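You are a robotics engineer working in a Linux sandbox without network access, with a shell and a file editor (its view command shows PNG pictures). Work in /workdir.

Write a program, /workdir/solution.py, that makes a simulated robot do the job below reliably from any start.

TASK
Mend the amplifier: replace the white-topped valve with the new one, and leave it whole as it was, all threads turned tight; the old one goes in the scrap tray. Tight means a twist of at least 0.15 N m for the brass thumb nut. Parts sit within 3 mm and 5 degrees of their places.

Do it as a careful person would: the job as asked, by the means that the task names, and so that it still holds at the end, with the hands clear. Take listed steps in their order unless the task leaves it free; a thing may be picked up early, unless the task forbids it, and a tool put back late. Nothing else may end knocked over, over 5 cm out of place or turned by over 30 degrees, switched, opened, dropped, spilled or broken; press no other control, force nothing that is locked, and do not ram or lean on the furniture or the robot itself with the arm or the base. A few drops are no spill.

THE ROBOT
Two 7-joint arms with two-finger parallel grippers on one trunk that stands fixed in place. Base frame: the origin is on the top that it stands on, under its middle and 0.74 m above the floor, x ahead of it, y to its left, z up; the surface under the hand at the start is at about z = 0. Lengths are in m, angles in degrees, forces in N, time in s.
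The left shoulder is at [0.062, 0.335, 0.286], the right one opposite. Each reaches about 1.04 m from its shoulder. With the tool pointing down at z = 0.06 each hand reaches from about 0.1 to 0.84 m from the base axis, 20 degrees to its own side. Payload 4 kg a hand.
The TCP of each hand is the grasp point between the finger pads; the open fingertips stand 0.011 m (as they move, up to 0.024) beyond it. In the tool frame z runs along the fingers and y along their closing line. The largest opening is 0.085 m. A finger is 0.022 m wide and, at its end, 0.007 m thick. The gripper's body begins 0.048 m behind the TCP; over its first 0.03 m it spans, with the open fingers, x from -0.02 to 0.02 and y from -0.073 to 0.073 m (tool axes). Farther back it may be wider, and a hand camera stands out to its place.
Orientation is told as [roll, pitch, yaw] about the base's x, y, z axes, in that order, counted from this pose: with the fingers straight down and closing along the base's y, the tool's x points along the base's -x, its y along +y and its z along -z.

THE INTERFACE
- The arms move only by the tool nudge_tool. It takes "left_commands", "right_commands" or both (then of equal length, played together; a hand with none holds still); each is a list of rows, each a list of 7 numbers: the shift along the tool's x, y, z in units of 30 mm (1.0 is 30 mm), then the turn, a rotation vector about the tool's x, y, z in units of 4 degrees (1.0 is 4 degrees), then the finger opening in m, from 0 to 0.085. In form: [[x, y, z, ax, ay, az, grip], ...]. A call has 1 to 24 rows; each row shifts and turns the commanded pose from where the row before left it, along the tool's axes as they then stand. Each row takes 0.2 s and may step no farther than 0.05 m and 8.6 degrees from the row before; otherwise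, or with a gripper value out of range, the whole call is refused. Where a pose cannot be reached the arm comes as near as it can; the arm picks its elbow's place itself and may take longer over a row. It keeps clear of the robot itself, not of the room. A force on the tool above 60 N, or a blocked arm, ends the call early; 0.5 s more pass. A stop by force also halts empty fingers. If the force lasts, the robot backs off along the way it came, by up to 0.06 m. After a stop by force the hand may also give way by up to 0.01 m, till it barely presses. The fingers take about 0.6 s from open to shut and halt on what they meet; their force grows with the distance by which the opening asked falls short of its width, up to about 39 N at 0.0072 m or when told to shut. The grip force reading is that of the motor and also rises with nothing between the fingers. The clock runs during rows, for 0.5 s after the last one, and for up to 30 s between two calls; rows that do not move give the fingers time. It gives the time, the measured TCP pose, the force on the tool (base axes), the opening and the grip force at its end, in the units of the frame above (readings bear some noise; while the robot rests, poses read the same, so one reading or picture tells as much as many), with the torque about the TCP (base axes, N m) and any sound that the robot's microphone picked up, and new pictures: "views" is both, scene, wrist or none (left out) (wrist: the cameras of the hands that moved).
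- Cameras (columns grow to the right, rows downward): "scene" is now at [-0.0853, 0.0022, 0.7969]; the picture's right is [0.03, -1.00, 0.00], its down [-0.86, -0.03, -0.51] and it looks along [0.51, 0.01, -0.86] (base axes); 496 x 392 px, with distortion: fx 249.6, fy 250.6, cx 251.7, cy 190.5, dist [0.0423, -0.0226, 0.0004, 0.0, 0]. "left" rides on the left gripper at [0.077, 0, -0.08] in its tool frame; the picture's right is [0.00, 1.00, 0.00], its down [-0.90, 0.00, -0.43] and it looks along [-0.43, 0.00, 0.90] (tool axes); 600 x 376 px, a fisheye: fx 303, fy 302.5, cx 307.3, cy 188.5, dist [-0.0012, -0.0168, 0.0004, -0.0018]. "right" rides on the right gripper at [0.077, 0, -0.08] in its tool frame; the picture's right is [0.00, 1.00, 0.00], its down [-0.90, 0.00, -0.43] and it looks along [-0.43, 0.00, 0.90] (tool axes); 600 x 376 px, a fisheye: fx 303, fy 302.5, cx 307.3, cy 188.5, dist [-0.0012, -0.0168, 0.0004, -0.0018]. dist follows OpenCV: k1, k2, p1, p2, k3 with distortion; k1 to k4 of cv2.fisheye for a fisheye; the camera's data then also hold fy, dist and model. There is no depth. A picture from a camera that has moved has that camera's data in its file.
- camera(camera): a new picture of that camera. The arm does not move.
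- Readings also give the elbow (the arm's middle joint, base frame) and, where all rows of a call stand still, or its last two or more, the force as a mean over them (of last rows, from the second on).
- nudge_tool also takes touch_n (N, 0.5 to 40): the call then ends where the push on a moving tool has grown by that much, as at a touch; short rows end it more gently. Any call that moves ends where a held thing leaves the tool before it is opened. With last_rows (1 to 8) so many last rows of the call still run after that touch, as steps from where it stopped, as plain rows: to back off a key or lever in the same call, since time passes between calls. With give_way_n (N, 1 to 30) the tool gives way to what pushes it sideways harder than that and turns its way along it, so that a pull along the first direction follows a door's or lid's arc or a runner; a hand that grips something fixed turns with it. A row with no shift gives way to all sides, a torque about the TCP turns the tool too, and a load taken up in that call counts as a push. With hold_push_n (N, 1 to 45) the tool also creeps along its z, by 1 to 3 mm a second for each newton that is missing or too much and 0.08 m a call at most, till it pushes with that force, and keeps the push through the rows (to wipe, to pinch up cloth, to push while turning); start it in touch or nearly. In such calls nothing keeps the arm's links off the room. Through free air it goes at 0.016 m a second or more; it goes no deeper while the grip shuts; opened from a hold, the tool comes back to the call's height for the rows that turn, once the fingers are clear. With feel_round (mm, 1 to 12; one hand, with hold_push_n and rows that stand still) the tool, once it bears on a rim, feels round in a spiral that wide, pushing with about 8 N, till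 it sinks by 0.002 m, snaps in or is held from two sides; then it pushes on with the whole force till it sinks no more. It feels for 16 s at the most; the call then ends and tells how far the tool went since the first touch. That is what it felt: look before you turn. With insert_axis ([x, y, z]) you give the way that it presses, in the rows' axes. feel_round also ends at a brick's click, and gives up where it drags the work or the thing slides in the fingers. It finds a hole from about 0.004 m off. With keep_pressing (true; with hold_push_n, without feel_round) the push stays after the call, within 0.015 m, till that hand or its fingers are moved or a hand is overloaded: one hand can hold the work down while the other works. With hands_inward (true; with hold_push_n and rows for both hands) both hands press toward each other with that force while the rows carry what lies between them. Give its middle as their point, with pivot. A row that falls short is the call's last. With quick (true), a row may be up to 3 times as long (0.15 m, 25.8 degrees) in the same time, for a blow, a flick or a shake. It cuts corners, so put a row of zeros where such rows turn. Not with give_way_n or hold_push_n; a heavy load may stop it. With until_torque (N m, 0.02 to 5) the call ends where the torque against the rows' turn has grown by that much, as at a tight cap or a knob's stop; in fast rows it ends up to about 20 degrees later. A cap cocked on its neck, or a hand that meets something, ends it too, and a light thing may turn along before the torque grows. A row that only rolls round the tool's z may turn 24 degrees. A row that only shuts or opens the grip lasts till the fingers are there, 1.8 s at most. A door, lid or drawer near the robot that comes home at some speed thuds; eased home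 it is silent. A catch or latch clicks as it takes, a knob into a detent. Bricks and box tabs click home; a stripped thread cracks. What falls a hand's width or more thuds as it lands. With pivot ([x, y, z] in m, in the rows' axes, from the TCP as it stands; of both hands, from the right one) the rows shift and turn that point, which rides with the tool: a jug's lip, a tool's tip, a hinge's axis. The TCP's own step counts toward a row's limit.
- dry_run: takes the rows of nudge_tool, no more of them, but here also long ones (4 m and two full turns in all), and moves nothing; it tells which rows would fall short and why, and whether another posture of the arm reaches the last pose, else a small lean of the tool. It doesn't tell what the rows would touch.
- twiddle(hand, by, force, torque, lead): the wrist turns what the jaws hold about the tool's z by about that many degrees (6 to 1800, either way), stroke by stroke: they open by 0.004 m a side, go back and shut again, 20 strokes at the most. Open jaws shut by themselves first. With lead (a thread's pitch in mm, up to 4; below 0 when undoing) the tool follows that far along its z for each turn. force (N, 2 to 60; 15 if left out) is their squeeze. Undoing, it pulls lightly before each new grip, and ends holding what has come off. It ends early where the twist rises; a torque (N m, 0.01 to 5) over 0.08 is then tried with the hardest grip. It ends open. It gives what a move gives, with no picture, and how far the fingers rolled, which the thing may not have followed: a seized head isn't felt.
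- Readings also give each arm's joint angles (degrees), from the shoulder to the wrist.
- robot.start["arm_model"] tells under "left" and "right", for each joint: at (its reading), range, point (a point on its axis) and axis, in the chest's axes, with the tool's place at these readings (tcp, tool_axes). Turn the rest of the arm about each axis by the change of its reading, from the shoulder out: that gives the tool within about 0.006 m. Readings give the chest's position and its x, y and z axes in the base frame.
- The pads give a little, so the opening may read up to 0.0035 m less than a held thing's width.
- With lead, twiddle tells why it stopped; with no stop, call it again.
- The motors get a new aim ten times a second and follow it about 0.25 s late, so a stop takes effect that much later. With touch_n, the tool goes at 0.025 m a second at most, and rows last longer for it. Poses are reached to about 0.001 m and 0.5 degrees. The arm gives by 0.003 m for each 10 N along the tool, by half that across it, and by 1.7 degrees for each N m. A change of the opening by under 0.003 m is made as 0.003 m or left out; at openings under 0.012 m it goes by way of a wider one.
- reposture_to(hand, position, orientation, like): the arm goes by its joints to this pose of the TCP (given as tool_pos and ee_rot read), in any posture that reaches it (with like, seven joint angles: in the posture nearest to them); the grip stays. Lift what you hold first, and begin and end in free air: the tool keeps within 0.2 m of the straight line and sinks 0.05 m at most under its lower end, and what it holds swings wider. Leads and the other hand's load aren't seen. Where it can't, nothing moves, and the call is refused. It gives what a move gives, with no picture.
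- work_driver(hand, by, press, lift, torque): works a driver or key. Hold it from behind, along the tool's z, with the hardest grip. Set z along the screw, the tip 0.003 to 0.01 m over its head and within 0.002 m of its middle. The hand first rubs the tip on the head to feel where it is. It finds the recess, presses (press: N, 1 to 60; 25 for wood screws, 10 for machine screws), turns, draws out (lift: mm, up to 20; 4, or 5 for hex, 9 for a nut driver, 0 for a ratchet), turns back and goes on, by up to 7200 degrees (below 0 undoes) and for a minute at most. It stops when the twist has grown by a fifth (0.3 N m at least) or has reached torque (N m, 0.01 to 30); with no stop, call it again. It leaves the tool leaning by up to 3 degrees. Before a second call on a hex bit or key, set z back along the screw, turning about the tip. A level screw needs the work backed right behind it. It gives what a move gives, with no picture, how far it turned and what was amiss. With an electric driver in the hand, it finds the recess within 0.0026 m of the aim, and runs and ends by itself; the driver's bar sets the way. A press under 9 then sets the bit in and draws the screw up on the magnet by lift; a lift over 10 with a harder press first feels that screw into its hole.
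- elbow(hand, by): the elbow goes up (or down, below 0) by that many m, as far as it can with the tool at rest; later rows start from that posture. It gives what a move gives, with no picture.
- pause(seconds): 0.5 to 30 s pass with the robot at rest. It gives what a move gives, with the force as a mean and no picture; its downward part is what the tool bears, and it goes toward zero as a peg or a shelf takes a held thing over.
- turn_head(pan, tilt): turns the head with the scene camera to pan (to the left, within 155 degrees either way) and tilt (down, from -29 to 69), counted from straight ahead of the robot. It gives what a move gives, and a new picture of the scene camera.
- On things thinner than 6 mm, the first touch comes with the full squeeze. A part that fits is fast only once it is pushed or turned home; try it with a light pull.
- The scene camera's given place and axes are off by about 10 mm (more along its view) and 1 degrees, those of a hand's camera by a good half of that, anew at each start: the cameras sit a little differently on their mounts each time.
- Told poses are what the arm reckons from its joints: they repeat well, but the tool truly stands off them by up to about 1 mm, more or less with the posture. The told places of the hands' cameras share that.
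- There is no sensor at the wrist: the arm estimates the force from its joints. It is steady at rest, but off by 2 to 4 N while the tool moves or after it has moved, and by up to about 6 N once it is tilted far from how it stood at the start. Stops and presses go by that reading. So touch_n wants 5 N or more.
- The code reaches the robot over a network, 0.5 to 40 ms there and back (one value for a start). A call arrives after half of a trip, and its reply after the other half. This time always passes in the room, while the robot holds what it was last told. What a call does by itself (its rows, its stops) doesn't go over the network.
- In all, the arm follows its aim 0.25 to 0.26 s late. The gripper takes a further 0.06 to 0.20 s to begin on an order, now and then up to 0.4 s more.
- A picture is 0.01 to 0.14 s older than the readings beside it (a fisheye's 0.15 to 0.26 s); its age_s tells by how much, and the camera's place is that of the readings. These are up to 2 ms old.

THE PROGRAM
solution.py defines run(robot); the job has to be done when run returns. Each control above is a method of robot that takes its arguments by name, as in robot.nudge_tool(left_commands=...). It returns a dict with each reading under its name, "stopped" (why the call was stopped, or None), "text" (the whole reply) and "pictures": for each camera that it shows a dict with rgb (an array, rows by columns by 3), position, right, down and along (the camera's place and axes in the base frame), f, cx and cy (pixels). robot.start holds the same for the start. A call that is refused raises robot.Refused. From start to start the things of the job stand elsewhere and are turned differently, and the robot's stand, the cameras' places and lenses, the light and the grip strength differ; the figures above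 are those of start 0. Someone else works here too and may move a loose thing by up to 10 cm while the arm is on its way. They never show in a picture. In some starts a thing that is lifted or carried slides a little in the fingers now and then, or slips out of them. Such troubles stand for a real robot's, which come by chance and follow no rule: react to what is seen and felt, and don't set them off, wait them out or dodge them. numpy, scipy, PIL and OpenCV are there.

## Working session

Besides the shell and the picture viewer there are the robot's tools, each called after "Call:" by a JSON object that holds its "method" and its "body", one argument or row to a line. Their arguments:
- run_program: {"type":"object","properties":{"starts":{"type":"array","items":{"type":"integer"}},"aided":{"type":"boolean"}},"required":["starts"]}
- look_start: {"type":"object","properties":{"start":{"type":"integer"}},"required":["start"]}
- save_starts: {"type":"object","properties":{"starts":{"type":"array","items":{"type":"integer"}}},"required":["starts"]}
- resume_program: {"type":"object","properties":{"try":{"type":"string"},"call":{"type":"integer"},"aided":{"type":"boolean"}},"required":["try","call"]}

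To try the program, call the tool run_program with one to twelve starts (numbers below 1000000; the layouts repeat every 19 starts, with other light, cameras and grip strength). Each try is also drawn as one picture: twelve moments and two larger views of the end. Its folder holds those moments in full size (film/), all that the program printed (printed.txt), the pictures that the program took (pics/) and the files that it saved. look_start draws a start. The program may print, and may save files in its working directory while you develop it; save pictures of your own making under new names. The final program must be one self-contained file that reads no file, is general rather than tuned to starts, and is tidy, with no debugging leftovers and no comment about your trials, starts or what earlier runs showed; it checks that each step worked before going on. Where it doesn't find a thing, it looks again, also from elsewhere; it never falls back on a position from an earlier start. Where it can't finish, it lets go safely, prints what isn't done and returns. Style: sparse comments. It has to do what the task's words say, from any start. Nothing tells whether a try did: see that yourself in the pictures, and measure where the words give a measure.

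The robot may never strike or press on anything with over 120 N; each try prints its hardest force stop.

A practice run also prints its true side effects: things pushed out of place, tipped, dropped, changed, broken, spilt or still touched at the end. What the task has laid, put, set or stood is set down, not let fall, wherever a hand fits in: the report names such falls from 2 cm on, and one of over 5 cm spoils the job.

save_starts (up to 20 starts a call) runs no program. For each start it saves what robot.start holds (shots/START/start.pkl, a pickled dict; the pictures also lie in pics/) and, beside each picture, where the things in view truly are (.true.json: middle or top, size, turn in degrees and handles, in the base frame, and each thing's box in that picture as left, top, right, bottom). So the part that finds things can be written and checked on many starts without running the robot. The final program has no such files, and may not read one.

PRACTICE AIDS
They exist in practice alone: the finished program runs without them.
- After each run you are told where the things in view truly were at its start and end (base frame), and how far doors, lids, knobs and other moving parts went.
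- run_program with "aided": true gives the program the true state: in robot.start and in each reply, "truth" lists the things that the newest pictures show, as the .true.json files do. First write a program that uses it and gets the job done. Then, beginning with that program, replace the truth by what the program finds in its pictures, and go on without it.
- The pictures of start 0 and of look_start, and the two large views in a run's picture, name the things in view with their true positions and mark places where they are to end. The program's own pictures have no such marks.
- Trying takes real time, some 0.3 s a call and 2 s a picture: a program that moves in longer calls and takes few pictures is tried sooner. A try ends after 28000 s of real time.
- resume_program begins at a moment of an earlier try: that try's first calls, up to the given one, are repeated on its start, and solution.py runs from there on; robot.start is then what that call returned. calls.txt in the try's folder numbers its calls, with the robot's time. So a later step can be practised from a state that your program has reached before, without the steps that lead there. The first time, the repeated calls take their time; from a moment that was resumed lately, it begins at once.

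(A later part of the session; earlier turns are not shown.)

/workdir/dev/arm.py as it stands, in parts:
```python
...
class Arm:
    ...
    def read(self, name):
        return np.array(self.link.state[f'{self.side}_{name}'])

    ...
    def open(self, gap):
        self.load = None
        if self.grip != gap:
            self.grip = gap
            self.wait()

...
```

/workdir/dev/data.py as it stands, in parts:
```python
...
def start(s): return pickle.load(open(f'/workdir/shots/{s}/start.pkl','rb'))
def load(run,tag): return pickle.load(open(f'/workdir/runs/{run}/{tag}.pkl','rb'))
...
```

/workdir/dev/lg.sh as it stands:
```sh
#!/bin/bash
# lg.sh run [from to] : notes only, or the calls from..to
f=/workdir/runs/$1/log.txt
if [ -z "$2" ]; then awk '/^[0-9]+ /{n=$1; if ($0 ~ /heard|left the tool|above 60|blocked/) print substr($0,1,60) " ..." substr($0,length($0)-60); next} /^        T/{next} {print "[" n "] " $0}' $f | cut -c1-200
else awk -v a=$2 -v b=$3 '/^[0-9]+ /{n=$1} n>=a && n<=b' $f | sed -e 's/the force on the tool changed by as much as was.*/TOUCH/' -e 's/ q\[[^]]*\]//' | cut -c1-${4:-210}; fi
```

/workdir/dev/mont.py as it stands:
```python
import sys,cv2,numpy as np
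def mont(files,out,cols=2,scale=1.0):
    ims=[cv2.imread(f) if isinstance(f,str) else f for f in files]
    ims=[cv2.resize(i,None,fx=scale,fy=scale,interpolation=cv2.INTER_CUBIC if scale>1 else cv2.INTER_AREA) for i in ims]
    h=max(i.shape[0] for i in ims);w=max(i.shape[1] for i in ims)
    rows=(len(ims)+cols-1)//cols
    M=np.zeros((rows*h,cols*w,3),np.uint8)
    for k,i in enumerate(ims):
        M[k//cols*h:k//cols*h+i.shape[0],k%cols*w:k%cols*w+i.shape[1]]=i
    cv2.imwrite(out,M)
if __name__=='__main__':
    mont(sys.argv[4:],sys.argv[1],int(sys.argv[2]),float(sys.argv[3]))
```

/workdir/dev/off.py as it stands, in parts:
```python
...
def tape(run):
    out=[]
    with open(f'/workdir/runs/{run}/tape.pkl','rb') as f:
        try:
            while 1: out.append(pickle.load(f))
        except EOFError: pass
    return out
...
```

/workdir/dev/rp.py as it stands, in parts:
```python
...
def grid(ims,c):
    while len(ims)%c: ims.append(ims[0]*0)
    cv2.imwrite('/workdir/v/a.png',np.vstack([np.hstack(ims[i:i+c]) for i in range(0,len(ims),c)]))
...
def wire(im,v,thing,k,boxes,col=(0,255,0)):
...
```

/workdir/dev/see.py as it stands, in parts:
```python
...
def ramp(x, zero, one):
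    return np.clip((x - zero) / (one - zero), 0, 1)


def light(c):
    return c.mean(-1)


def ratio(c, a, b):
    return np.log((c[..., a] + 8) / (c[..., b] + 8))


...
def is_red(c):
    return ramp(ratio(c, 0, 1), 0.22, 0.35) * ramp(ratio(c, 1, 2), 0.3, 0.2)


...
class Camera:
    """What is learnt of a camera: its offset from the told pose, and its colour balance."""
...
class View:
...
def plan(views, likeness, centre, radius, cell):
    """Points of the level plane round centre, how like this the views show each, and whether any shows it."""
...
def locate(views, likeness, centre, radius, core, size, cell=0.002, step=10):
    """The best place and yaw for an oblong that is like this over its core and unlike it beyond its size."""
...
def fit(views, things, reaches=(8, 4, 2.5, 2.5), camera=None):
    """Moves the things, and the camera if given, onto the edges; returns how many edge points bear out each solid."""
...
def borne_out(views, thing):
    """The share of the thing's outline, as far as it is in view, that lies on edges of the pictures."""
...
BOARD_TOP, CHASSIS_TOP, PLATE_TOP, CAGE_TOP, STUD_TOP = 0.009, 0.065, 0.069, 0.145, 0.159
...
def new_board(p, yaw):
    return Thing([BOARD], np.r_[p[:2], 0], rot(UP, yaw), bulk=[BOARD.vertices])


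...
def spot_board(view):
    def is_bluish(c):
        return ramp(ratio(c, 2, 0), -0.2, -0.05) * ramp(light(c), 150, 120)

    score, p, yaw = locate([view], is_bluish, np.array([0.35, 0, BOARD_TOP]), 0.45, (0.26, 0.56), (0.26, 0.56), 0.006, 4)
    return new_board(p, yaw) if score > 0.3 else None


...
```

Call:
{"method": "run_program", "body": {
  "starts": [145,146,147,148,149,150,151,152,153,154,155,156],
  "aided": true
}}

```text
start 145: the program ran to its end; ended at 993 s after 476 calls; force stops 0; side effects: none; picture: runs/099_start145/film.png
truly, at the start (base frame, m): black valve cage middle [0.221, -0.01, 0.105], turned -90.0 degrees; valve middle [0.221, 0.024, 0.097], turned -90.0 degrees; valve middle [0.232, -0.226, 0.025], turned -133.0 degrees; brass thumb nut middle [0.221, -0.01, 0.152], turned -90.0 degrees; white-topped valve middle [0.221, -0.044, 0.097], turned -90.0 degrees; scrap tray top [0.185, 0.195, 0.013], turned -90.0 degrees; amplifier leaflet middle [0.507, 0.023, 0.133], turned -90.0 degrees; valve amplifier middle [0.249, -0.01, 0.084], turned -90.0 degrees; scrap tray middle [0.185, 0.195, 0.021], turned -90.0 degrees; blue parts board middle [0.245, -0.01, 0.013], turned -90.0 degrees
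truly, at the end (base frame, m): black valve cage middle [0.222, -0.01, 0.105], turned -90.0 degrees; valve middle [0.221, 0.024, 0.097], turned -90.0 degrees; valve middle [0.221, -0.044, 0.097], turned -88.0 degrees; brass thumb nut middle [0.221, -0.01, 0.151], turned 89.0 degrees; white-topped valve middle [0.184, 0.196, 0.028], turned 16.0 degrees; scrap tray top [0.185, 0.195, 0.013], turned -90.0 degrees; valve amplifier middle [0.249, -0.01, 0.084], turned -90.0 degrees; blue parts board middle [0.245, -0.01, 0.013], turned -90.0 degrees; scrap tray middle [0.185, 0.195, 0.021], turned -90.0 degrees; amplifier leaflet middle [0.507, 0.023, 0.133], turned -90.0 degrees
refit_cage: the cage slipped out of the left hand
refit_cage: the fingers met something beside the cage
Done.

start 146: the program ran to its end; ended at 1030 s after 479 calls; force stops 0; side effects: none; picture: runs/099_start146/film.png
truly, at the start (base frame, m): black valve cage middle [0.271, -0.11, 0.105], turned -90.0 degrees; valve middle [0.271, -0.076, 0.097], turned -90.0 degrees; valve middle [0.292, -0.354, 0.025], turned -151.0 degrees; brass thumb nut middle [0.271, -0.11, 0.152], turned -90.0 degrees; white-topped valve middle [0.271, -0.144, 0.097], turned -90.0 degrees; scrap tray top [0.235, 0.095, 0.013], turned -90.0 degrees; valve amplifier middle [0.299, -0.11, 0.084], turned -90.0 degrees; amplifier leaflet middle [0.546, -0.141, 0.133], turned -88.0 degrees
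truly, at the end (base frame, m): black valve cage middle [0.271, -0.111, 0.105], turned -90.0 degrees; valve middle [0.271, -0.076, 0.097], turned -90.0 degrees; valve middle [0.271, -0.144, 0.097], turned -88.0 degrees; brass thumb nut middle [0.271, -0.11, 0.151], turned 91.0 degrees; white-topped valve middle [0.231, 0.093, 0.028], turned 4.0 degrees; scrap tray top [0.235, 0.095, 0.013], turned -90.0 degrees; valve amplifier middle [0.299, -0.11, 0.084], turned -90.0 degrees; blue parts board middle [0.295, -0.11, 0.013], turned -90.0 degrees; amplifier leaflet middle [0.546, -0.141, 0.133], turned -88.0 degrees; scrap tray middle [0.235, 0.095, 0.021], turned -90.0 degrees
remove_cage: the cage slipped out of the left hand
remove_cage: the left hand shut to 0.0544 m instead of 0.05 m
Done.

start 147: the program ran to its end; ended at 334 s after 168 calls; force stops 4, the hardest at 88 N; side effects: none; picture: runs/099_start147/film.png
truly, at the start (base frame, m): black valve cage middle [0.271, 0.04, 0.105], turned -90.0 degrees; valve middle [0.271, 0.074, 0.097], turned -90.0 degrees; valve middle [0.304, -0.22, 0.025], turned 3.0 degrees; brass thumb nut middle [0.271, 0.04, 0.152], turned -90.0 degrees; white-topped valve middle [0.271, 0.006, 0.097], turned -90.0 degrees; scrap tray top [0.235, 0.245, 0.013], turned -90.0 degrees; valve amplifier middle [0.299, 0.04, 0.084], turned -90.0 degrees; amplifier leaflet middle [0.539, 0.106, 0.133], turned -90.0 degrees; blue parts board middle [0.295, 0.04, 0.013], turned -90.0 degrees
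truly, at the end (base frame, m): black valve cage middle [0.271, 0.04, 0.105], turned -90.0 degrees; valve middle [0.271, 0.074, 0.097], turned -90.0 degrees; valve middle [0.304, -0.214, 0.024], turned 82.0 degrees; brass thumb nut middle [0.35, 0.244, 0.016], turned 37.0 degrees; white-topped valve middle [0.271, 0.006, 0.097], turned -90.0 degrees; scrap tray top [0.235, 0.245, 0.013], turned -90.0 degrees
survey: the camera could not be checked
remove_cage: stopped in row 8 (left hand): the arm was blocked (hand on something outside); the commanded pose is now the measured one
remove_cage: stopped in row 3 (left hand): the arm was blocked (hand on something outside); the commanded pose is now the measured one
remove_cage: stopped in row 3 (left hand): the force on the tool passed its limit at 74 N (the readings are from after the stop); the commanded pose is now the measured one
remove_cage: stopped in row 4 (left hand): the force on the tool passed its limit at 78 N (the readings are from after the stop); the commanded pose is now the measured one
remove_cage: stopped in row 4 (left hand): the force on the tool passed its limit at 88 N (the readings are from after the stop); the commanded pose is now the measured one
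remove_cage: stopped in row 4 (left hand): the force on the tool passed its limit at 88 N (the readings are from after the stop); the commanded pose is now the measured one
let_go: stopped (left hand): the arm was blocked (forearm on something outside); the commanded pose is now the measured one
let_go: stopped (left hand): the arm was blocked; the commanded pose is now the measured one
let_go: stopped (left hand): the arm was blocked; the commanded pose is now the measured one
let_go: stopped (left hand): the arm was blocked; the commanded pose is now the measured one
Not done: remove cage, scrap old valve, fit new valve, square new valve, refit cage, refit nut, withdraw

start 148: the program ran to its end; ended at 925 s after 419 calls; force stops 0; side effects: none; picture: runs/099_start148/film.png
truly, at the start (base frame, m): black valve cage middle [0.271, 0.04, 0.105], turned -90.0 degrees; valve middle [0.271, 0.074, 0.097], turned -90.0 degrees; valve middle [0.305, -0.219, 0.025], turned 87.0 degrees; brass thumb nut middle [0.271, 0.04, 0.152], turned -90.0 degrees; white-topped valve middle [0.271, 0.006, 0.097], turned -90.0 degrees; scrap tray top [0.235, 0.245, 0.013], turned -90.0 degrees; amplifier leaflet middle [0.553, 0.092, 0.133], turned -91.0 degrees; valve amplifier middle [0.299, 0.04, 0.084], turned -90.0 degrees; scrap tray middle [0.235, 0.245, 0.021], turned -90.0 degrees; blue parts board middle [0.295, 0.04, 0.013], turned -90.0 degrees
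truly, at the end (base frame, m): black valve cage middle [0.272, 0.04, 0.105], turned -90.0 degrees; valve middle [0.271, 0.074, 0.097], turned -90.0 degrees; valve middle [0.271, 0.006, 0.097], turned -89.0 degrees; brass thumb nut middle [0.271, 0.04, 0.151], turned 106.0 degrees; white-topped valve middle [0.236, 0.245, 0.028], turned 16.0 degrees; scrap tray top [0.235, 0.245, 0.013], turned -90.0 degrees; valve amplifier middle [0.299, 0.04, 0.084], turned -90.0 degrees; blue parts board middle [0.295, 0.04, 0.013], turned -90.0 degrees; scrap tray middle [0.235, 0.245, 0.021], turned -90.0 degrees; amplifier leaflet middle [0.553, 0.092, 0.133], turned -91.0 degrees
Done.

start 149: the program ran to its end; ended at 951 s after 437 calls; force stops 0; side effects: none; picture: runs/099_start149/film.png
truly, at the start (base frame, m): black valve cage middle [0.271, 0.04, 0.105], turned -90.0 degrees; valve middle [0.271, 0.074, 0.097], turned -90.0 degrees; valve middle [0.253, -0.228, 0.024], turned 56.0 degrees; brass thumb nut middle [0.271, 0.04, 0.152], turned -90.0 degrees; white-topped valve middle [0.271, 0.006, 0.097], turned -90.0 degrees; scrap tray top [0.235, 0.245, 0.013], turned -90.0 degrees; valve amplifier middle [0.299, 0.04, 0.084], turned -90.0 degrees; amplifier leaflet middle [0.551, 0.06, 0.133], turned -89.0 degrees; blue parts board middle [0.295, 0.04, 0.013], turned -90.0 degrees; scrap tray middle [0.235, 0.245, 0.021], turned -90.0 degrees
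truly, at the end (base frame, m): black valve cage middle [0.272, 0.04, 0.105], turned -90.0 degrees; valve middle [0.272, 0.074, 0.097], turned -90.0 degrees; valve middle [0.272, 0.006, 0.097], turned -89.0 degrees; brass thumb nut middle [0.272, 0.04, 0.151], turned 106.0 degrees; white-topped valve middle [0.236, 0.242, 0.028], turned 16.0 degrees; scrap tray top [0.235, 0.245, 0.013], turned -90.0 degrees; valve amplifier middle [0.3, 0.04, 0.084], turned -90.0 degrees; blue parts board middle [0.295, 0.04, 0.013], turned -90.0 degrees; amplifier leaflet middle [0.551, 0.06, 0.133], turned -89.0 degrees; scrap tray middle [0.235, 0.245, 0.021], turned -90.0 degrees
Done.

start 150: the program ran to its end; ended at 1059 s after 515 calls; force stops 0; side effects: none; picture: runs/099_start150/film.png
truly, at the start (base frame, m): black valve cage middle [0.321, -0.01, 0.105], turned -90.0 degrees; valve middle [0.321, 0.024, 0.097], turned -90.0 degrees; valve middle [0.186, -0.245, 0.015], turned 157.0 degrees; brass thumb nut middle [0.321, -0.01, 0.152], turned -90.0 degrees; white-topped valve middle [0.321, -0.044, 0.097], turned -90.0 degrees; scrap tray top [0.285, 0.195, 0.013], turned -90.0 degrees; valve amplifier middle [0.349, -0.01, 0.084], turned -90.0 degrees; scrap tray middle [0.285, 0.195, 0.021], turned -90.0 degrees; amplifier leaflet middle [0.596, -0.003, 0.133], turned -89.0 degrees; blue parts board middle [0.345, -0.01, 0.013], turned -90.0 degrees
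truly, at the end (base frame, m): black valve cage middle [0.321, -0.01, 0.105], turned -90.0 degrees; valve middle [0.321, 0.025, 0.097], turned -90.0 degrees; valve middle [0.321, -0.043, 0.097], turned -90.0 degrees; brass thumb nut middle [0.321, -0.009, 0.151], turned -49.0 degrees; white-topped valve middle [0.286, 0.194, 0.028], turned 16.0 degrees; scrap tray top [0.285, 0.195, 0.013], turned -90.0 degrees; valve amplifier middle [0.349, -0.009, 0.084], turned -90.0 degrees; blue parts board middle [0.345, -0.01, 0.013], turned -90.0 degrees; amplifier leaflet middle [0.596, -0.003, 0.133], turned -89.0 degrees; scrap tray middle [0.285, 0.195, 0.021], turned -90.0 degrees
remove_nut: the nut slipped out of the left hand
refit_nut: the nut slipped out of the right hand
Done.

start 151: the program ran to its end; ended at 894 s after 411 calls; force stops 0; side effects: none; picture: runs/099_start151/film.png
truly, at the start (base frame, m): black valve cage middle [0.221, -0.01, 0.105], turned -90.0 degrees; valve middle [0.221, 0.024, 0.097], turned -90.0 degrees; valve middle [0.248, -0.221, 0.025], turned 68.0 degrees; brass thumb nut middle [0.221, -0.01, 0.152], turned -90.0 degrees; white-topped valve middle [0.221, -0.044, 0.097], turned -90.0 degrees; scrap tray top [0.185, 0.195, 0.013], turned -90.0 degrees; valve amplifier middle [0.249, -0.01, 0.084], turned -90.0 degrees; amplifier leaflet middle [0.49, -0.036, 0.133], turned -91.0 degrees; scrap tray middle [0.185, 0.195, 0.021], turned -90.0 degrees; blue parts board middle [0.245, -0.01, 0.013], turned -90.0 degrees
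truly, at the end (base frame, m): black valve cage middle [0.221, -0.01, 0.105], turned -90.0 degrees; valve middle [0.221, 0.024, 0.097], turned -90.0 degrees; valve middle [0.221, -0.044, 0.097], turned -89.0 degrees; brass thumb nut middle [0.221, -0.01, 0.151], turned 93.0 degrees; white-topped valve middle [0.184, 0.193, 0.028], turned 16.0 degrees; scrap tray top [0.185, 0.195, 0.013], turned -90.0 degrees; valve amplifier middle [0.249, -0.01, 0.084], turned -90.0 degrees; blue parts board middle [0.245, -0.01, 0.013], turned -90.0 degrees; amplifier leaflet middle [0.49, -0.036, 0.133], turned -91.0 degrees; scrap tray middle [0.185, 0.195, 0.021], turned -90.0 degrees
Done.

start 152: the program ran to its end; ended at 881 s after 404 calls; force stops 0; side effects: none; picture: runs/099_start152/film.png
truly, at the start (base frame, m): black valve cage middle [0.321, -0.01, 0.105], turned -90.0 degrees; valve middle [0.321, 0.024, 0.097], turned -90.0 degrees; valve middle [0.323, -0.226, 0.025], turned 68.0 degrees; brass thumb nut middle [0.321, -0.01, 0.152], turned -90.0 degrees; white-topped valve middle [0.321, -0.044, 0.097], turned -90.0 degrees; scrap tray top [0.285, 0.195, 0.013], turned -90.0 degrees; valve amplifier middle [0.349, -0.01, 0.084], turned -90.0 degrees; amplifier leaflet middle [0.6, -0.034, 0.133], turned -88.0 degrees; blue parts board middle [0.345, -0.01, 0.013], turned -90.0 degrees; scrap tray middle [0.285, 0.195, 0.021], turned -90.0 degrees
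truly, at the end (base frame, m): black valve cage middle [0.321, -0.011, 0.105], turned -90.0 degrees; valve middle [0.321, 0.024, 0.097], turned -90.0 degrees; valve middle [0.321, -0.044, 0.097], turned -91.0 degrees; brass thumb nut middle [0.321, -0.01, 0.151], turned 103.0 degrees; white-topped valve middle [0.284, 0.192, 0.028], turned 16.0 degrees; scrap tray top [0.285, 0.195, 0.013], turned -90.0 degrees; valve amplifier middle [0.349, -0.01, 0.084], turned -90.0 degrees; blue parts board middle [0.345, -0.01, 0.013], turned -90.0 degrees; amplifier leaflet middle [0.6, -0.034, 0.133], turned -88.0 degrees; scrap tray middle [0.285, 0.195, 0.021], turned -90.0 degrees
Done.

start 153: the program ran to its end; ended at 927 s after 410 calls; force stops 0; side effects: none; picture: runs/099_start153/film.png
truly, at the start (base frame, m): black valve cage middle [0.321, 0.09, 0.105], turned -90.0 degrees; valve middle [0.321, 0.124, 0.097], turned -90.0 degrees; valve middle [0.269, -0.175, 0.025], turned 51.0 degrees; brass thumb nut middle [0.321, 0.09, 0.152], turned -90.0 degrees; white-topped valve middle [0.321, 0.056, 0.097], turned -90.0 degrees; scrap tray top [0.285, 0.295, 0.013], turned -90.0 degrees; amplifier leaflet middle [0.607, 0.081, 0.133], turned -92.0 degrees; scrap tray middle [0.285, 0.295, 0.021], turned -90.0 degrees; valve amplifier middle [0.349, 0.09, 0.084], turned -90.0 degrees; blue parts board middle [0.345, 0.09, 0.013], turned -90.0 degrees
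truly, at the end (base frame, m): black valve cage middle [0.322, 0.089, 0.105], turned -90.0 degrees; valve middle [0.322, 0.124, 0.097], turned -90.0 degrees; valve middle [0.322, 0.056, 0.097], turned -89.0 degrees; brass thumb nut middle [0.322, 0.09, 0.151], turned 88.0 degrees; white-topped valve middle [0.287, 0.293, 0.028], turned 16.0 degrees; scrap tray top [0.286, 0.295, 0.013], turned -90.0 degrees; valve amplifier middle [0.35, 0.09, 0.084], turned -90.0 degrees; blue parts board middle [0.346, 0.09, 0.013], turned -90.0 degrees; amplifier leaflet middle [0.607, 0.081, 0.133], turned -92.0 degrees; scrap tray middle [0.286, 0.295, 0.021], turned -90.0 degrees
Done.

start 154: the program ran to its end; ended at 904 s after 412 calls; force stops 0; side effects: none; picture: runs/099_start154/film.png
truly, at the start (base frame, m): black valve cage middle [0.271, 0.04, 0.105], turned -90.0 degrees; valve middle [0.271, 0.074, 0.097], turned -90.0 degrees; valve middle [0.218, -0.234, 0.024], turned -22.0 degrees; brass thumb nut middle [0.271, 0.04, 0.152], turned -90.0 degrees; white-topped valve middle [0.271, 0.006, 0.097], turned -90.0 degrees; scrap tray top [0.235, 0.245, 0.013], turned -90.0 degrees; amplifier leaflet middle [0.553, 0.055, 0.133], turned -94.0 degrees; valve amplifier middle [0.299, 0.04, 0.084], turned -90.0 degrees; scrap tray middle [0.235, 0.245, 0.021], turned -90.0 degrees; blue parts board middle [0.295, 0.04, 0.013], turned -90.0 degrees
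truly, at the end (base frame, m): black valve cage middle [0.271, 0.04, 0.105], turned -90.0 degrees; valve middle [0.271, 0.074, 0.097], turned -90.0 degrees; valve middle [0.271, 0.006, 0.097], turned -90.0 degrees; brass thumb nut middle [0.271, 0.04, 0.151], turned 97.0 degrees; white-topped valve middle [0.236, 0.243, 0.028], turned 17.0 degrees; scrap tray top [0.235, 0.245, 0.013], turned -90.0 degrees; valve amplifier middle [0.299, 0.04, 0.084], turned -90.0 degrees; blue parts board middle [0.295, 0.04, 0.013], turned -90.0 degrees; amplifier leaflet middle [0.553, 0.055, 0.133], turned -94.0 degrees; scrap tray middle [0.235, 0.245, 0.021], turned -90.0 degrees
Done.

start 155: the program ran to its end; ended at 930 s after 415 calls; force stops 0; side effects: none; picture: runs/099_start155/film.png
truly, at the start (base frame, m): black valve cage middle [0.221, -0.01, 0.105], turned -90.0 degrees; valve middle [0.221, 0.024, 0.097], turned -90.0 degrees; valve middle [0.182, -0.313, 0.019], turned -12.0 degrees; brass thumb nut middle [0.221, -0.01, 0.152], turned -90.0 degrees; white-topped valve middle [0.221, -0.044, 0.097], turned -90.0 degrees; scrap tray top [0.185, 0.195, 0.013], turned -90.0 degrees; amplifier leaflet middle [0.498, -0.012, 0.133], turned -91.0 degrees; valve amplifier middle [0.249, -0.01, 0.084], turned -90.0 degrees; blue parts board middle [0.245, -0.01, 0.013], turned -90.0 degrees
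truly, at the end (base frame, m): black valve cage middle [0.221, -0.01, 0.105], turned -90.0 degrees; valve middle [0.222, 0.024, 0.097], turned -90.0 degrees; valve middle [0.222, -0.044, 0.097], turned -89.0 degrees; brass thumb nut middle [0.222, -0.01, 0.151], turned 95.0 degrees; white-topped valve middle [0.184, 0.193, 0.028], turned 16.0 degrees; scrap tray top [0.185, 0.195, 0.013], turned -90.0 degrees; valve amplifier middle [0.25, -0.01, 0.084], turned -90.0 degrees; blue parts board middle [0.245, -0.01, 0.013], turned -90.0 degrees; amplifier leaflet middle [0.498, -0.012, 0.133], turned -91.0 degrees; scrap tray middle [0.185, 0.195, 0.021], turned -90.0 degrees
Done.

start 156: the program ran to its end; ended at 915 s after 416 calls; force stops 0; side effects: none; picture: runs/099_start156/film.png
truly, at the start (base frame, m): black valve cage middle [0.321, -0.01, 0.105], turned -90.0 degrees; valve middle [0.321, 0.024, 0.097], turned -90.0 degrees; valve middle [0.152, -0.24, 0.015], turned 26.0 degrees; brass thumb nut middle [0.321, -0.01, 0.152], turned -90.0 degrees; white-topped valve middle [0.321, -0.044, 0.097], turned -90.0 degrees; scrap tray top [0.285, 0.195, 0.013], turned -90.0 degrees; amplifier leaflet middle [0.611, -0.092, 0.133], turned -90.0 degrees; valve amplifier middle [0.349, -0.01, 0.084], turned -90.0 degrees; scrap tray middle [0.285, 0.195, 0.021], turned -90.0 degrees; blue parts board middle [0.345, -0.01, 0.013], turned -90.0 degrees
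truly, at the end (base frame, m): black valve cage middle [0.321, -0.01, 0.105], turned -90.0 degrees; valve middle [0.321, 0.024, 0.097], turned -90.0 degrees; valve middle [0.321, -0.044, 0.097], turned -90.0 degrees; brass thumb nut middle [0.321, -0.01, 0.151], turned 102.0 degrees; white-topped valve middle [0.285, 0.195, 0.028], turned 16.0 degrees; scrap tray top [0.285, 0.195, 0.013], turned -90.0 degrees; valve amplifier middle [0.349, -0.01, 0.084], turned -90.0 degrees; blue parts board middle [0.345, -0.01, 0.013], turned -90.0 degrees; scrap tray middle [0.285, 0.195, 0.021], turned -90.0 degrees; amplifier leaflet middle [0.611, -0.092, 0.133], turned -90.0 degrees
Done.
```

```bash
cd /workdir; dev/lg.sh 099_start147 | cut -c1-220 | head -50; grep -n "blocked" runs/099_start147/log.txt | head -2 | cut -c1-60
```

```text
[25] best [  0.3462   0.086    0.0325 -89.7278] [0.19 0.08 0.  ]
[25] calibrate [174, 205, 0, 1] [0.3461 0.1145 0.    ] -89.77514288434398 [0.3435 0.1195 0.145 ] [ 0.0059  0.0072  0.0044 -0.0074 -0.0026  0.006 ]
[25] TROUBLE the camera could not be checked
[50] best [ 0.299   0.0388  0.0325 -0.2001] [0.33 0.33 0.32]
[50] calibrate [168, 368, 1, 190] [0.2705 0.0389 0.    ] -0.04021235348797719 [0.2703 0.0394 0.145 ] [ 0.005   0.0071  0.0013 -0.0082  0.0001  0.0068]
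[74] best [0.3001 0.0406 0.0325 0.0471] [0.4 0.4 0.4]
[74] calibrate [165, 398, 19, 151] [0.2717 0.0404 0.    ] 0.02562658092821475 [0.2714 0.0405 0.145 ] [ 0.0013  0.0045  0.0024 -0.0017  0.0046 -0.0082]
[74] best [  0.5442   0.3143   0.0165 -37.6269] [0.23 0.22 0.22 0.17 0.15 0.07 0.05 0.04 0.04]
[74] valve spots [0.86, 0.0, 0.81, 0.72]
[74] best [  0.5132   0.1225   0.0247 -99.4666] [0.19]
[74] top level new valve 51.72380065917969
[83] best [0.3002 0.0406 0.0325 0.0728] [0.27 0.27 0.27 0.27 0.27 0.27]
[83] amp [0.2717 0.0406 0.    ] 0.07700907845038815 [0.21 0.33]
[83] nut [0.2716 0.0401 0.1454] 0.7948717948717948 0.9102564102564102
142 298.7 free_spot.look_round.cross.travel L8  [596.5,162.3 ...omething outside); the commanded pose is now the measured one
[142] TROUBLE stopped in row 8 (left hand): the arm was blocked (hand on something outside); the commanded pose is now the measured one
145 302.9 free_spot.look_round.cross.travel L3  [600.6,158.8 ...omething outside); the commanded pose is now the measured one
[145] TROUBLE stopped in row 3 (left hand): the arm was blocked (hand on something outside); the commanded pose is now the measured one
[147] TROUBLE stopped in row 3 (left hand): the force on the tool passed its limit at 74 N (the readings are from after the stop); the commanded pose is now the measured one
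148 307.0 recover L4  [607.6,155.2,357.7] [-0.6,2.3,162.3] F ...omething outside); the commanded pose is now the measured one
[149] TROUBLE stopped in row 4 (left hand): the force on the tool passed its limit at 78 N (the readings are from after the stop); the commanded pose is now the measured one
150 309.9 recover L4  [612.4,151.2,359.4] [-1.2,6.5,161.7] F ...omething outside); the commanded pose is now the measured one
[151] TROUBLE stopped in row 4 (left hand): the force on the tool passed its limit at 88 N (the readings are from after the stop); the commanded pose is now the measured one
152 312.7 recover L4  [615.5,146.9,360.6] [-1.2,8.6,161.5] F ...e arm was blocked; the commanded pose is now the measured one
[153] TROUBLE stopped in row 4 (left hand): the force on the tool passed its limit at 88 N (the readings are from after the stop); the commanded pose is now the measured one
154 315.4 let_go.recover L4  [616.1,145.6,360.9] [-1.5,8.9,1 ...e arm was blocked; the commanded pose is now the measured one
155 316.6 let_go.park.swing L {'like': '[50,-3,0,108,0,75,0] ...omething outside); the commanded pose is now the measured one
[155] TROUBLE stopped (left hand): the arm was blocked (forearm on something outside); the commanded pose is now the measured one
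156 317.6 recover L4  [587.6,132.4,359.2] [-1.0,6.4,159.0] F ...omething outside); the commanded pose is now the measured one
157 318.6 let_go.recover L4  [584.4,132.8,358.6] [-1.0,5.5,1 ...omething outside); the commanded pose is now the measured one
158 319.9 let_go.park.swing L {'like': '[50,-3,0,108,0,75,-0 ...e arm was blocked; the commanded pose is now the measured one
[158] TROUBLE stopped (left hand): the arm was blocked; the commanded pose is now the measured one
159 320.8 recover L4  [547.3,117.1,357.9] [-0.7,4.0,155.9] F ...e arm was blocked; the commanded pose is now the measured one
160 321.7 let_go.recover L4  [545.3,117.4,357.7] [-0.6,3.4,1 ...omething outside); the commanded pose is now the measured one
161 322.9 let_go.park.swing L {'like': '[50,-3,0,108,0,75,-0 ...e arm was blocked; the commanded pose is now the measured one
[161] TROUBLE stopped (left hand): the arm was blocked; the commanded pose is now the measured one
162 323.8 recover L4  [522.8,110.4,357.5] [-0.5,2.0,154.2] F ...omething outside); the commanded pose is now the measured one
163 324.8 let_go.recover L4  [519.0,111.3,357.2] [-0.4,0.4,1 ...omething outside); the commanded pose is now the measured one
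164 326.2 let_go.park.swing L {'like': '[50,-3,0,108,0,75,-1 ...e arm was blocked; the commanded pose is now the measured one
[164] TROUBLE stopped (left hand): the arm was blocked; the commanded pose is now the measured one
165 327.1 recover L4  [466.9,96.9,357.7] [0.2,-1.4,149.6] F[ ...e arm was blocked; the commanded pose is now the measured one
166 328.0 let_go.recover L4  [465.0,98.4,357.4] [0.2,-1.9,14 ...e arm was blocked; the commanded pose is now the measured one
[168] cpu 25.152285081
188:142 298.7 free_spot.look_round.cross.travel L8  [596.5,1
189:TROUBLE stopped in row 8 (left hand): the arm was blocke
```

View /workdir/runs/099_start147/film.png

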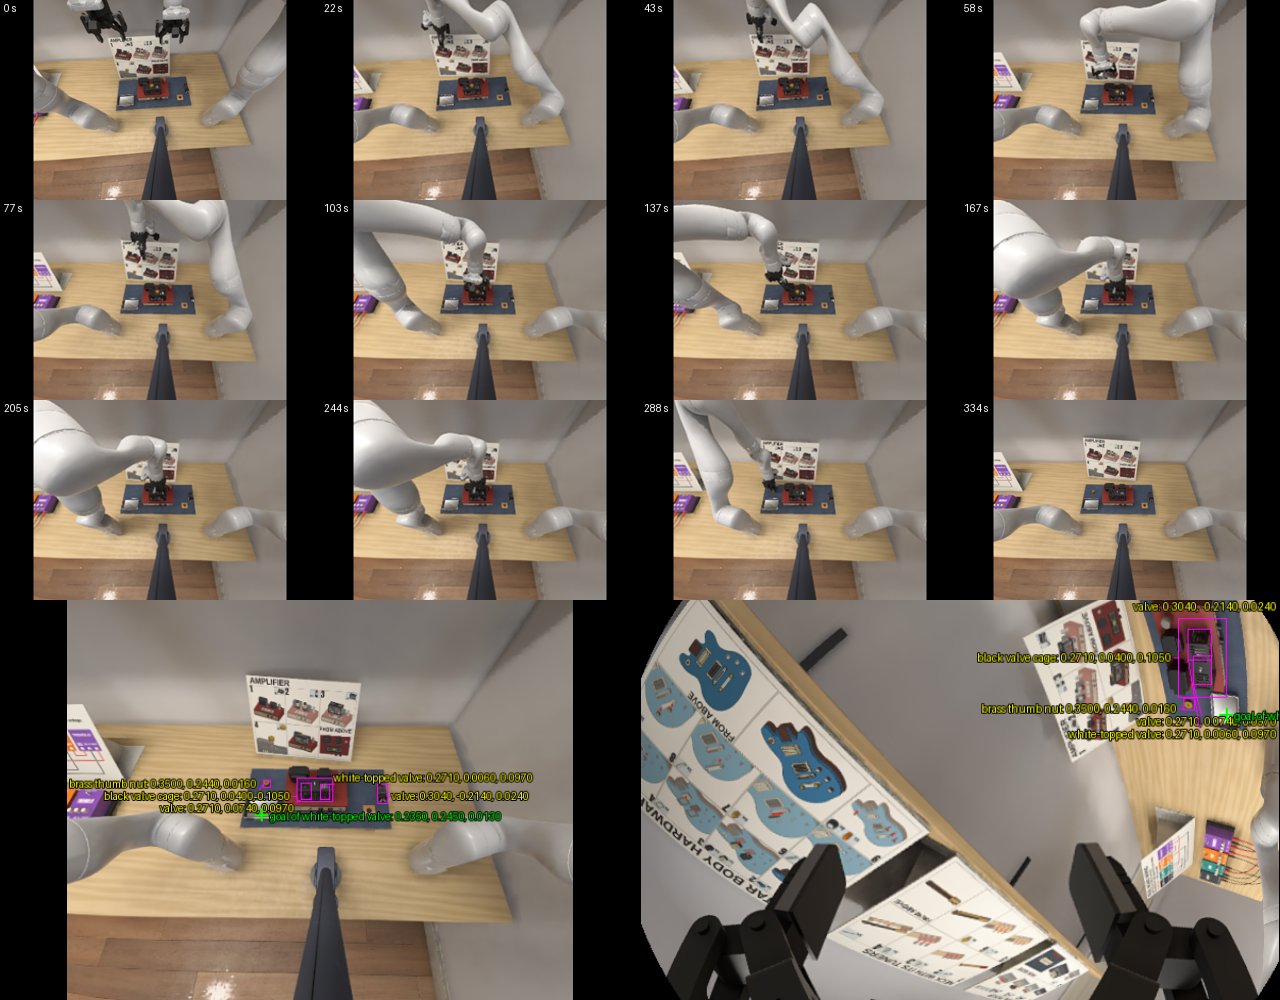

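```bash
cd /workdir && cat dev/off.py | head -60; ls shots | wc -l; cat > dev/t57.py <<'EOF'
exec(open('/workdir/dev/rp.py').read())
def is_bluish(c):
    return ramp(ratio(c, 2, 0), -0.2, -0.05) * ramp(light(c), 150, 120)
t=tape('099_start147'); v=View(t[0]['pictures']['scene'],Camera())
print(locate([v], is_bluish, np.array([0.35, 0, BOARD_TOP]), 0.45, (0.26, 0.56), (0.26, 0.56), 0.006, 4))
b=spot_board(v)
im=cv2.resize(v.raw[...,::-1].astype(np.uint8),None,fx=1.4,fy=1.4); wire(im,v,b,1.4,b.bulk)
m=cv2.resize((255*is_bluish(v.raw)).astype(np.uint8),None,fx=1.4,fy=1.4)
grid([im,np.dstack([m]*3)],2)
EOF
python dev/t57.py
```

```text
import sys,pickle,cv2,numpy as np
sys.path.insert(0,'/workdir/dev')
from mont import mont
np.set_printoptions(precision=4,suppress=True,linewidth=200)
note=print
for _f in ('see','arm','job'): exec(compile(open(f'/workdir/dev/{_f}.py').read(),_f+'.py','exec'))
def tape(run):
    out=[]
    with open(f'/workdir/runs/{run}/tape.pkl','rb') as f:
        try:
            while 1: out.append(pickle.load(f))
        except EOFError: pass
    return out
class End(BaseException): pass
class Fake:
    class Refused(Exception): pass
    def __init__(s,run,upto=10**9):
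        s.t=tape(run); s.start=s.t[0]; s.n=0; s.upto=upto
    def __getattr__(s,name):
        def call(**kw):
            s.n+=1
            if s.n>=len(s.t) or s.n>s.upto: raise End
            if s.t[s.n][0]!=name: print('mismatch',s.n,name,s.t[s.n][0]); raise End
            return s.t[s.n][2]
        return call
def state_at(t,n):
    st=dict(t[0])
    for c in t[1:n+1]: st.update(c[2])
    return st
def view_at(t,n,job,hide=True):
    side=t[n][1]['camera']; arm=getattr(job,side); keep=job.link.state
    job.link.state=state_at(t,n)
    v=View(t[n][2]['pictures'][side],arm.camera)
    if hide: v.hide_hand(arm.p,arm.R,arm.gap)
    job.link.state=keep
    return v
def draw(view,things,k=3,crop=None,reach=2.5,mask=True,gamma=0.7):
    im=np.clip(view.raw*view.camera.gain,0,255); im=(255*(im/255)**gamma).astype(np.uint8)[...,::-1].copy()
    if mask: im[view.open==0]=im[view.open==0]//2+np.uint8([0,0,60])
    im=cv2.resize(im,None,fx=k,fy=k,interpolation=cv2.INTER_CUBIC)
    P=lambda q:tuple(int(x) for x in np.round((q+0.5)*k-0.5))
    for t in things:
        for s in t.solids:
            for q in view.project(t.at(s.outline((view.t-t.p)@t.R)[0])): cv2.circle(im,P(q),1,(0,0,255),-1)
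            for q in edges(view,t,s,reach)[1]: cv2.circle(im,P(q),1,(0,255,0),-1)
    if crop is not None:
        c,r=crop; x,y=P(view.project(np.array(c))); r*=k
        im=cv2.copyMakeBorder(im,r,r,r,r,0)[max(y,0):max(y,0)+2*r,max(x,0):max(x,0)+2*r]
    return im
39
(np.float32(0.35327172), array([0.4433, 0.1953, 0.009 ]), np.int64(-90))
```

View /workdir/v/a.png

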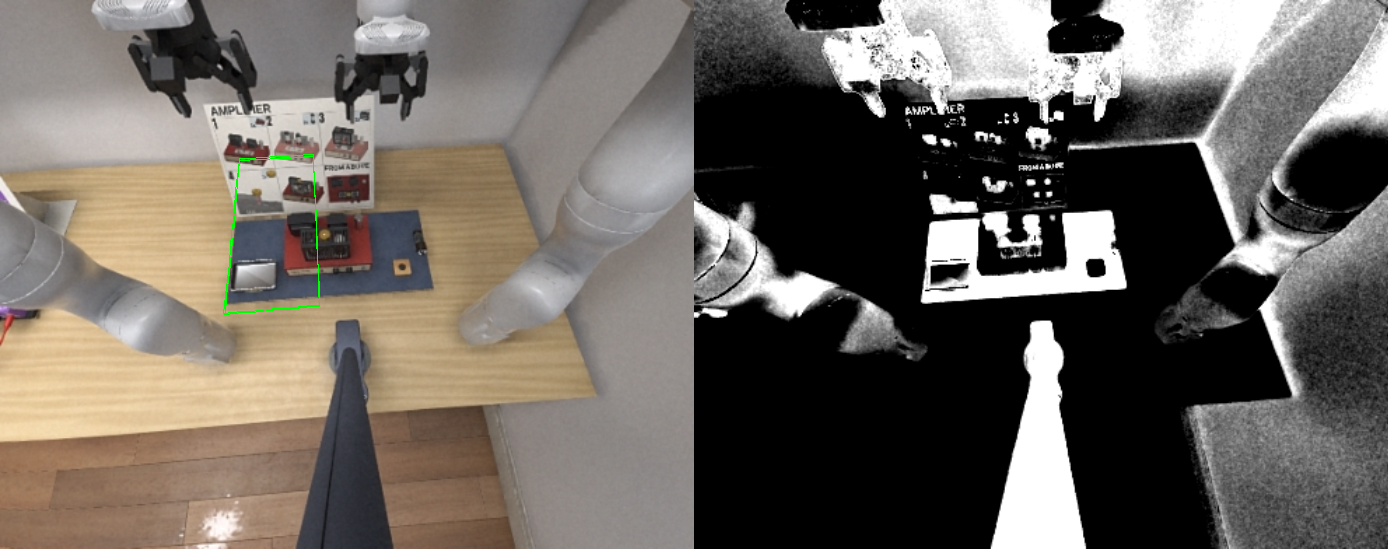

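```bash
cd /workdir && cat > dev/t58.py <<'EOF'
exec(open('/workdir/dev/rp.py').read())
import glob
S={}
for f in sorted(glob.glob('/workdir/shots/*/start.pkl')): S[f.split('/')[-2]]=pickle.load(open(f,'rb'))
for b in ('026','052','075','091','099'):
    for f in sorted(glob.glob(f'/workdir/runs/{b}_*/tape.pkl')): S[f.split('/')[-2]]=pickle.load(open(f,'rb'))
pickle.dump({k:v['pictures']['scene'] for k,v in S.items()},open('/workdir/dev/scenes.pkl','wb'))
def is_bluish(c):
    return ramp(ratio(c, 2, 0), -0.2, -0.05) * ramp(light(c), 150, 120)
def both(c): return np.maximum(is_bluish(c),is_red(c))
import types
def scores(v,like,core,size):
    grid_, lk, shown = plan([v], like, np.array([0.35,0,BOARD_TOP]), 0.45+0.33, 0.006)
    return locate([v], like, np.array([0.35, 0, BOARD_TOP]), 0.45, core, size, 0.006, 4)
out=[]
for k,s in S.items():
    v=View(s['pictures']['scene'],Camera())
    a=scores(v,is_bluish,(0.26,0.56),(0.26,0.56)); b=scores(v,both,(0.25,0.55),(0.285,0.585))
    brd=new_board(b[1],b[2]); fit([v],[brd],(8,5,3))
    out.append((a[0],b[0],borne_out([v],brd)))
    print(k,'%.2f %d | %.2f %d'%(a[0],a[2],b[0],b[2]),b[1][:2],'%.2f'%out[-1][2],flush=True)
print(np.percentile(out,[0,10,50,100],axis=0))
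EOF
timeout 570 python dev/t58.py | awk '{printf "%s;  ", $0; if (NR%2==0) print ""}'
```

```text
0 0.63 -2 | 0.84 -2 [ 0.3426 -0.0134] 0.83;  1 0.42 -2 | 0.78 -2 [0.3546 0.0826] 0.75;  
10 0.40 -2 | 0.83 2 [0.3066 0.0226] 0.64;  1003 0.38 -2 | 0.88 -2 [0.3006 0.0406] 0.66;  
11 0.44 -2 | 0.69 -2 [ 0.3126 -0.0734] 0.00;  12 0.41 -2 | 0.87 -2 [ 0.2406 -0.0134] 0.68;  
13 0.56 -2 | 0.84 -2 [ 0.3006 -0.1094] 0.81;  14 0.54 2 | 0.77 2 [0.2706 0.0406] 0.43;  
15 0.56 2 | 0.76 2 [0.3066 0.0706] 0.71;  16 0.57 -2 | 0.81 -2 [0.2946 0.0166] 0.57;  
17 0.56 2 | 0.82 2 [ 0.3666 -0.0254] 0.70;  18 0.49 2 | 0.70 2 [ 0.2286 -0.0014] 0.33;  
19 0.53 2 | 0.80 2 [ 0.3546 -0.0074] 0.78;  2 0.53 2 | 0.80 2 [0.3066 0.0286] 0.73;  
20 0.57 -2 | 0.80 2 [0.3426 0.1066] 0.54;  21 0.52 2 | 0.84 2 [0.3066 0.0286] 0.76;  
22 0.59 -2 | 0.81 -2 [ 0.2286 -0.0194] 0.75;  23 0.53 -2 | 0.73 -2 [ 0.3306 -0.0074] 0.43;  
24 0.49 2 | 0.78 2 [ 0.3426 -0.0074] 0.66;  25 0.47 2 | 0.85 2 [0.2526 0.0166] 0.68;  
26 0.53 -2 | 0.85 -2 [0.3006 0.0106] 0.71;  27 0.59 -2 | 0.80 -2 [0.2826 0.0226] 0.53;  
28 0.62 2 | 0.86 2 [ 0.2406 -0.0134] 0.80;  29 0.53 -2 | 0.72 -2 [0.3006 0.0406] 0.62;  
3 0.61 2 | 0.83 2 [ 0.2466 -0.0254] 0.55;  30 0.45 -2 | 0.78 -2 [ 0.3006 -0.0674] 0.66;  
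31 0.64 -2 | 0.83 -2 [0.2406 0.0046] 0.66;  32 0.57 -2 | 0.83 -2 [ 0.2946 -0.1334] 0.75;  
33 0.56 2 | 0.81 2 [0.3126 0.0166] 0.71;  34 0.60 -2 | 0.85 -2 [0.2826 0.0346] 0.75;  
35 0.44 2 | 0.65 2 [0.3006 0.0406] 0.00;  36 0.53 -2 | 0.75 -2 [ 0.3306 -0.0074] 0.74;  
37 0.61 2 | 0.77 2 [ 0.2406 -0.0194] 0.48;  4 0.56 -2 | 0.75 -2 [ 0.3306 -0.0134] 0.48;  
5 0.41 -2 | 0.78 -2 [ 0.3666 -0.0074] 0.66;  6 0.62 2 | 0.84 2 [0.2466 0.0106] 0.76;  
7 0.61 -2 | 0.85 -2 [0.2886 0.0586] 0.72;  8 0.52 2 | 0.84 2 [0.3066 0.0286] 0.75;  
9 0.65 2 | 0.86 2 [0.2286 0.0046] 0.79;  026_start100 0.60 -2 | 0.80 -2 [ 0.3486 -0.0194] 0.60;  
026_start101 0.55 2 | 0.84 2 [0.2586 0.0046] 0.78;  026_start102 0.55 2 | 0.78 2 [0.3066 0.0346] 0.67;  
026_start103 0.54 -2 | 0.75 -2 [0.2886 0.0406] 0.68;  026_start104 0.53 -2 | 0.76 -2 [0.2466 0.0046] 0.73;  
026_start105 0.32 2 | 0.79 2 [0.3186 0.0646] 0.62;  026_start106 0.49 -2 | 0.73 2 [ 0.2886 -0.0794] 0.72;  
026_start107 0.63 2 | 0.84 2 [ 0.2466 -0.0074] 0.77;  026_start108 0.42 -2 | 0.72 -2 [ 0.2946 -0.1154] 0.51;  
026_start109 0.43 -2 | 0.80 -2 [0.3126 0.0466] 0.55;  026_start14 0.54 2 | 0.77 2 [0.2706 0.0406] 0.43;  
026_start15 0.56 2 | 0.76 2 [0.3066 0.0706] 0.71;  052_start110 0.55 -2 | 0.79 2 [0.2826 0.0466] 0.72;  
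052_start111 0.62 2 | 0.84 2 [0.3006 0.0466] 0.74;  052_start112 0.50 -2 | 0.71 -2 [ 0.3366 -0.0134] 0.56;  
052_start113 0.46 2 | 0.81 2 [ 0.2646 -0.0374] 0.61;  052_start114 0.53 -2 | 0.81 -2 [ 0.3606 -0.0194] 0.78;  
052_start115 0.44 2 | 0.84 2 [0.3666 0.0826] 0.67;  052_start116 0.63 -2 | 0.86 -2 [0.2886 0.0346] 0.74;  
052_start117 0.52 -2 | 0.72 -2 [ 0.2346 -0.0074] 0.62;  052_start118 0.59 -2 | 0.82 -2 [ 0.3426 -0.0134] 0.49;  
052_start119 0.47 -2 | 0.75 -2 [0.3546 0.0106] 0.66;  052_start120 0.61 2 | 0.85 2 [ 0.2406 -0.0254] 0.76;  
052_start121 0.53 -2 | 0.83 -2 [0.3066 0.0346] 0.65;  075_start116 0.63 -2 | 0.86 -2 [0.2886 0.0346] 0.74;  
075_start122 0.53 2 | 0.72 2 [0.2886 0.0406] 0.43;  075_start123 0.49 2 | 0.70 2 [0.2526 0.0046] 0.08;  
075_start124 0.60 2 | 0.83 2 [0.3006 0.0406] 0.72;  075_start125 0.62 -2 | 0.84 2 [ 0.3066 -0.0674] 0.56;  
075_start126 0.69 -2 | 0.87 -2 [ 0.2286 -0.0134] 0.64;  075_start127 0.56 2 | 0.77 2 [ 0.2886 -0.1094] 0.70;  
075_start128 0.55 2 | 0.74 2 [0.2826 0.0286] 0.43;  075_start129 0.48 2 | 0.77 2 [0.3006 0.0346] 0.70;  
075_start130 0.43 -2 | 0.84 -2 [0.2826 0.0706] 0.64;  075_start131 0.58 -2 | 0.79 -2 [0.3426 0.0106] 0.62;  
075_start132 0.52 2 | 0.78 2 [ 0.2466 -0.0074] 0.74;  091_start133 0.56 2 | 0.78 2 [ 0.3426 -0.0314] 0.54;  
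091_start134 0.54 -2 | 0.78 -2 [0.3546 0.0946] 0.71;  091_start135 0.65 2 | 0.83 2 [0.2826 0.0346] 0.46;  
091_start136 0.57 -2 | 0.79 2 [0.2406 0.0046] 0.67;  091_start137 0.44 -2 | 0.85 -2 [ 0.3666 -0.0134] 0.82;  
091_start138 0.58 -2 | 0.83 2 [ 0.3546 -0.0134] 0.75;  091_start139 0.49 2 | 0.86 -2 [ 0.2586 -0.0194] 0.29;  
091_start140 0.59 -2 | 0.84 -2 [0.2946 0.0466] 0.72;  091_start141 0.54 -2 | 0.86 -2 [0.2826 0.0466] 0.76;  
091_start142 0.65 2 | 0.84 2 [ 0.2466 -0.0194] 0.76;  091_start143 0.49 2 | 0.79 2 [0.3006 0.0346] 0.72;  
091_start144 0.41 2 | 0.84 2 [ 0.3126 -0.0974] 0.67;  099_start145 0.63 2 | 0.83 2 [ 0.2286 -0.0074] 0.49;  
099_start146 0.46 -2 | 0.74 -2 [ 0.2946 -0.1094] 0.70;  099_start147 0.35 -90 | 0.80 -2 [0.3246 0.0286] 0.53;  
099_start148 0.47 2 | 0.77 2 [0.2826 0.0286] 0.72;  099_start149 0.51 2 | 0.79 2 [0.3066 0.0466] 0.71;  
099_start150 0.64 2 | 0.81 2 [ 0.3306 -0.0194] 0.48;  099_start151 0.46 -2 | 0.83 2 [ 0.2706 -0.0314] 0.79;  
099_start152 0.64 -2 | 0.83 -2 [ 0.3366 -0.0074] 0.49;  099_start153 0.55 2 | 0.77 2 [0.3366 0.0946] 0.44;  
099_start154 0.34 -2 | 0.83 -2 [0.3066 0.0406] 0.66;  099_start155 0.65 -2 | 0.84 -2 [ 0.2346 -0.0074] 0.74;  
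099_start156 0.54 -2 | 0.81 -2 [ 0.3486 -0.0314] 0.76;  [[0.3225 0.6521 0.    ];  
 [0.4252 0.7265 0.4406];   [0.538  0.8111 0.6812];  
 [0.6907 0.8752 0.8261]];  
```

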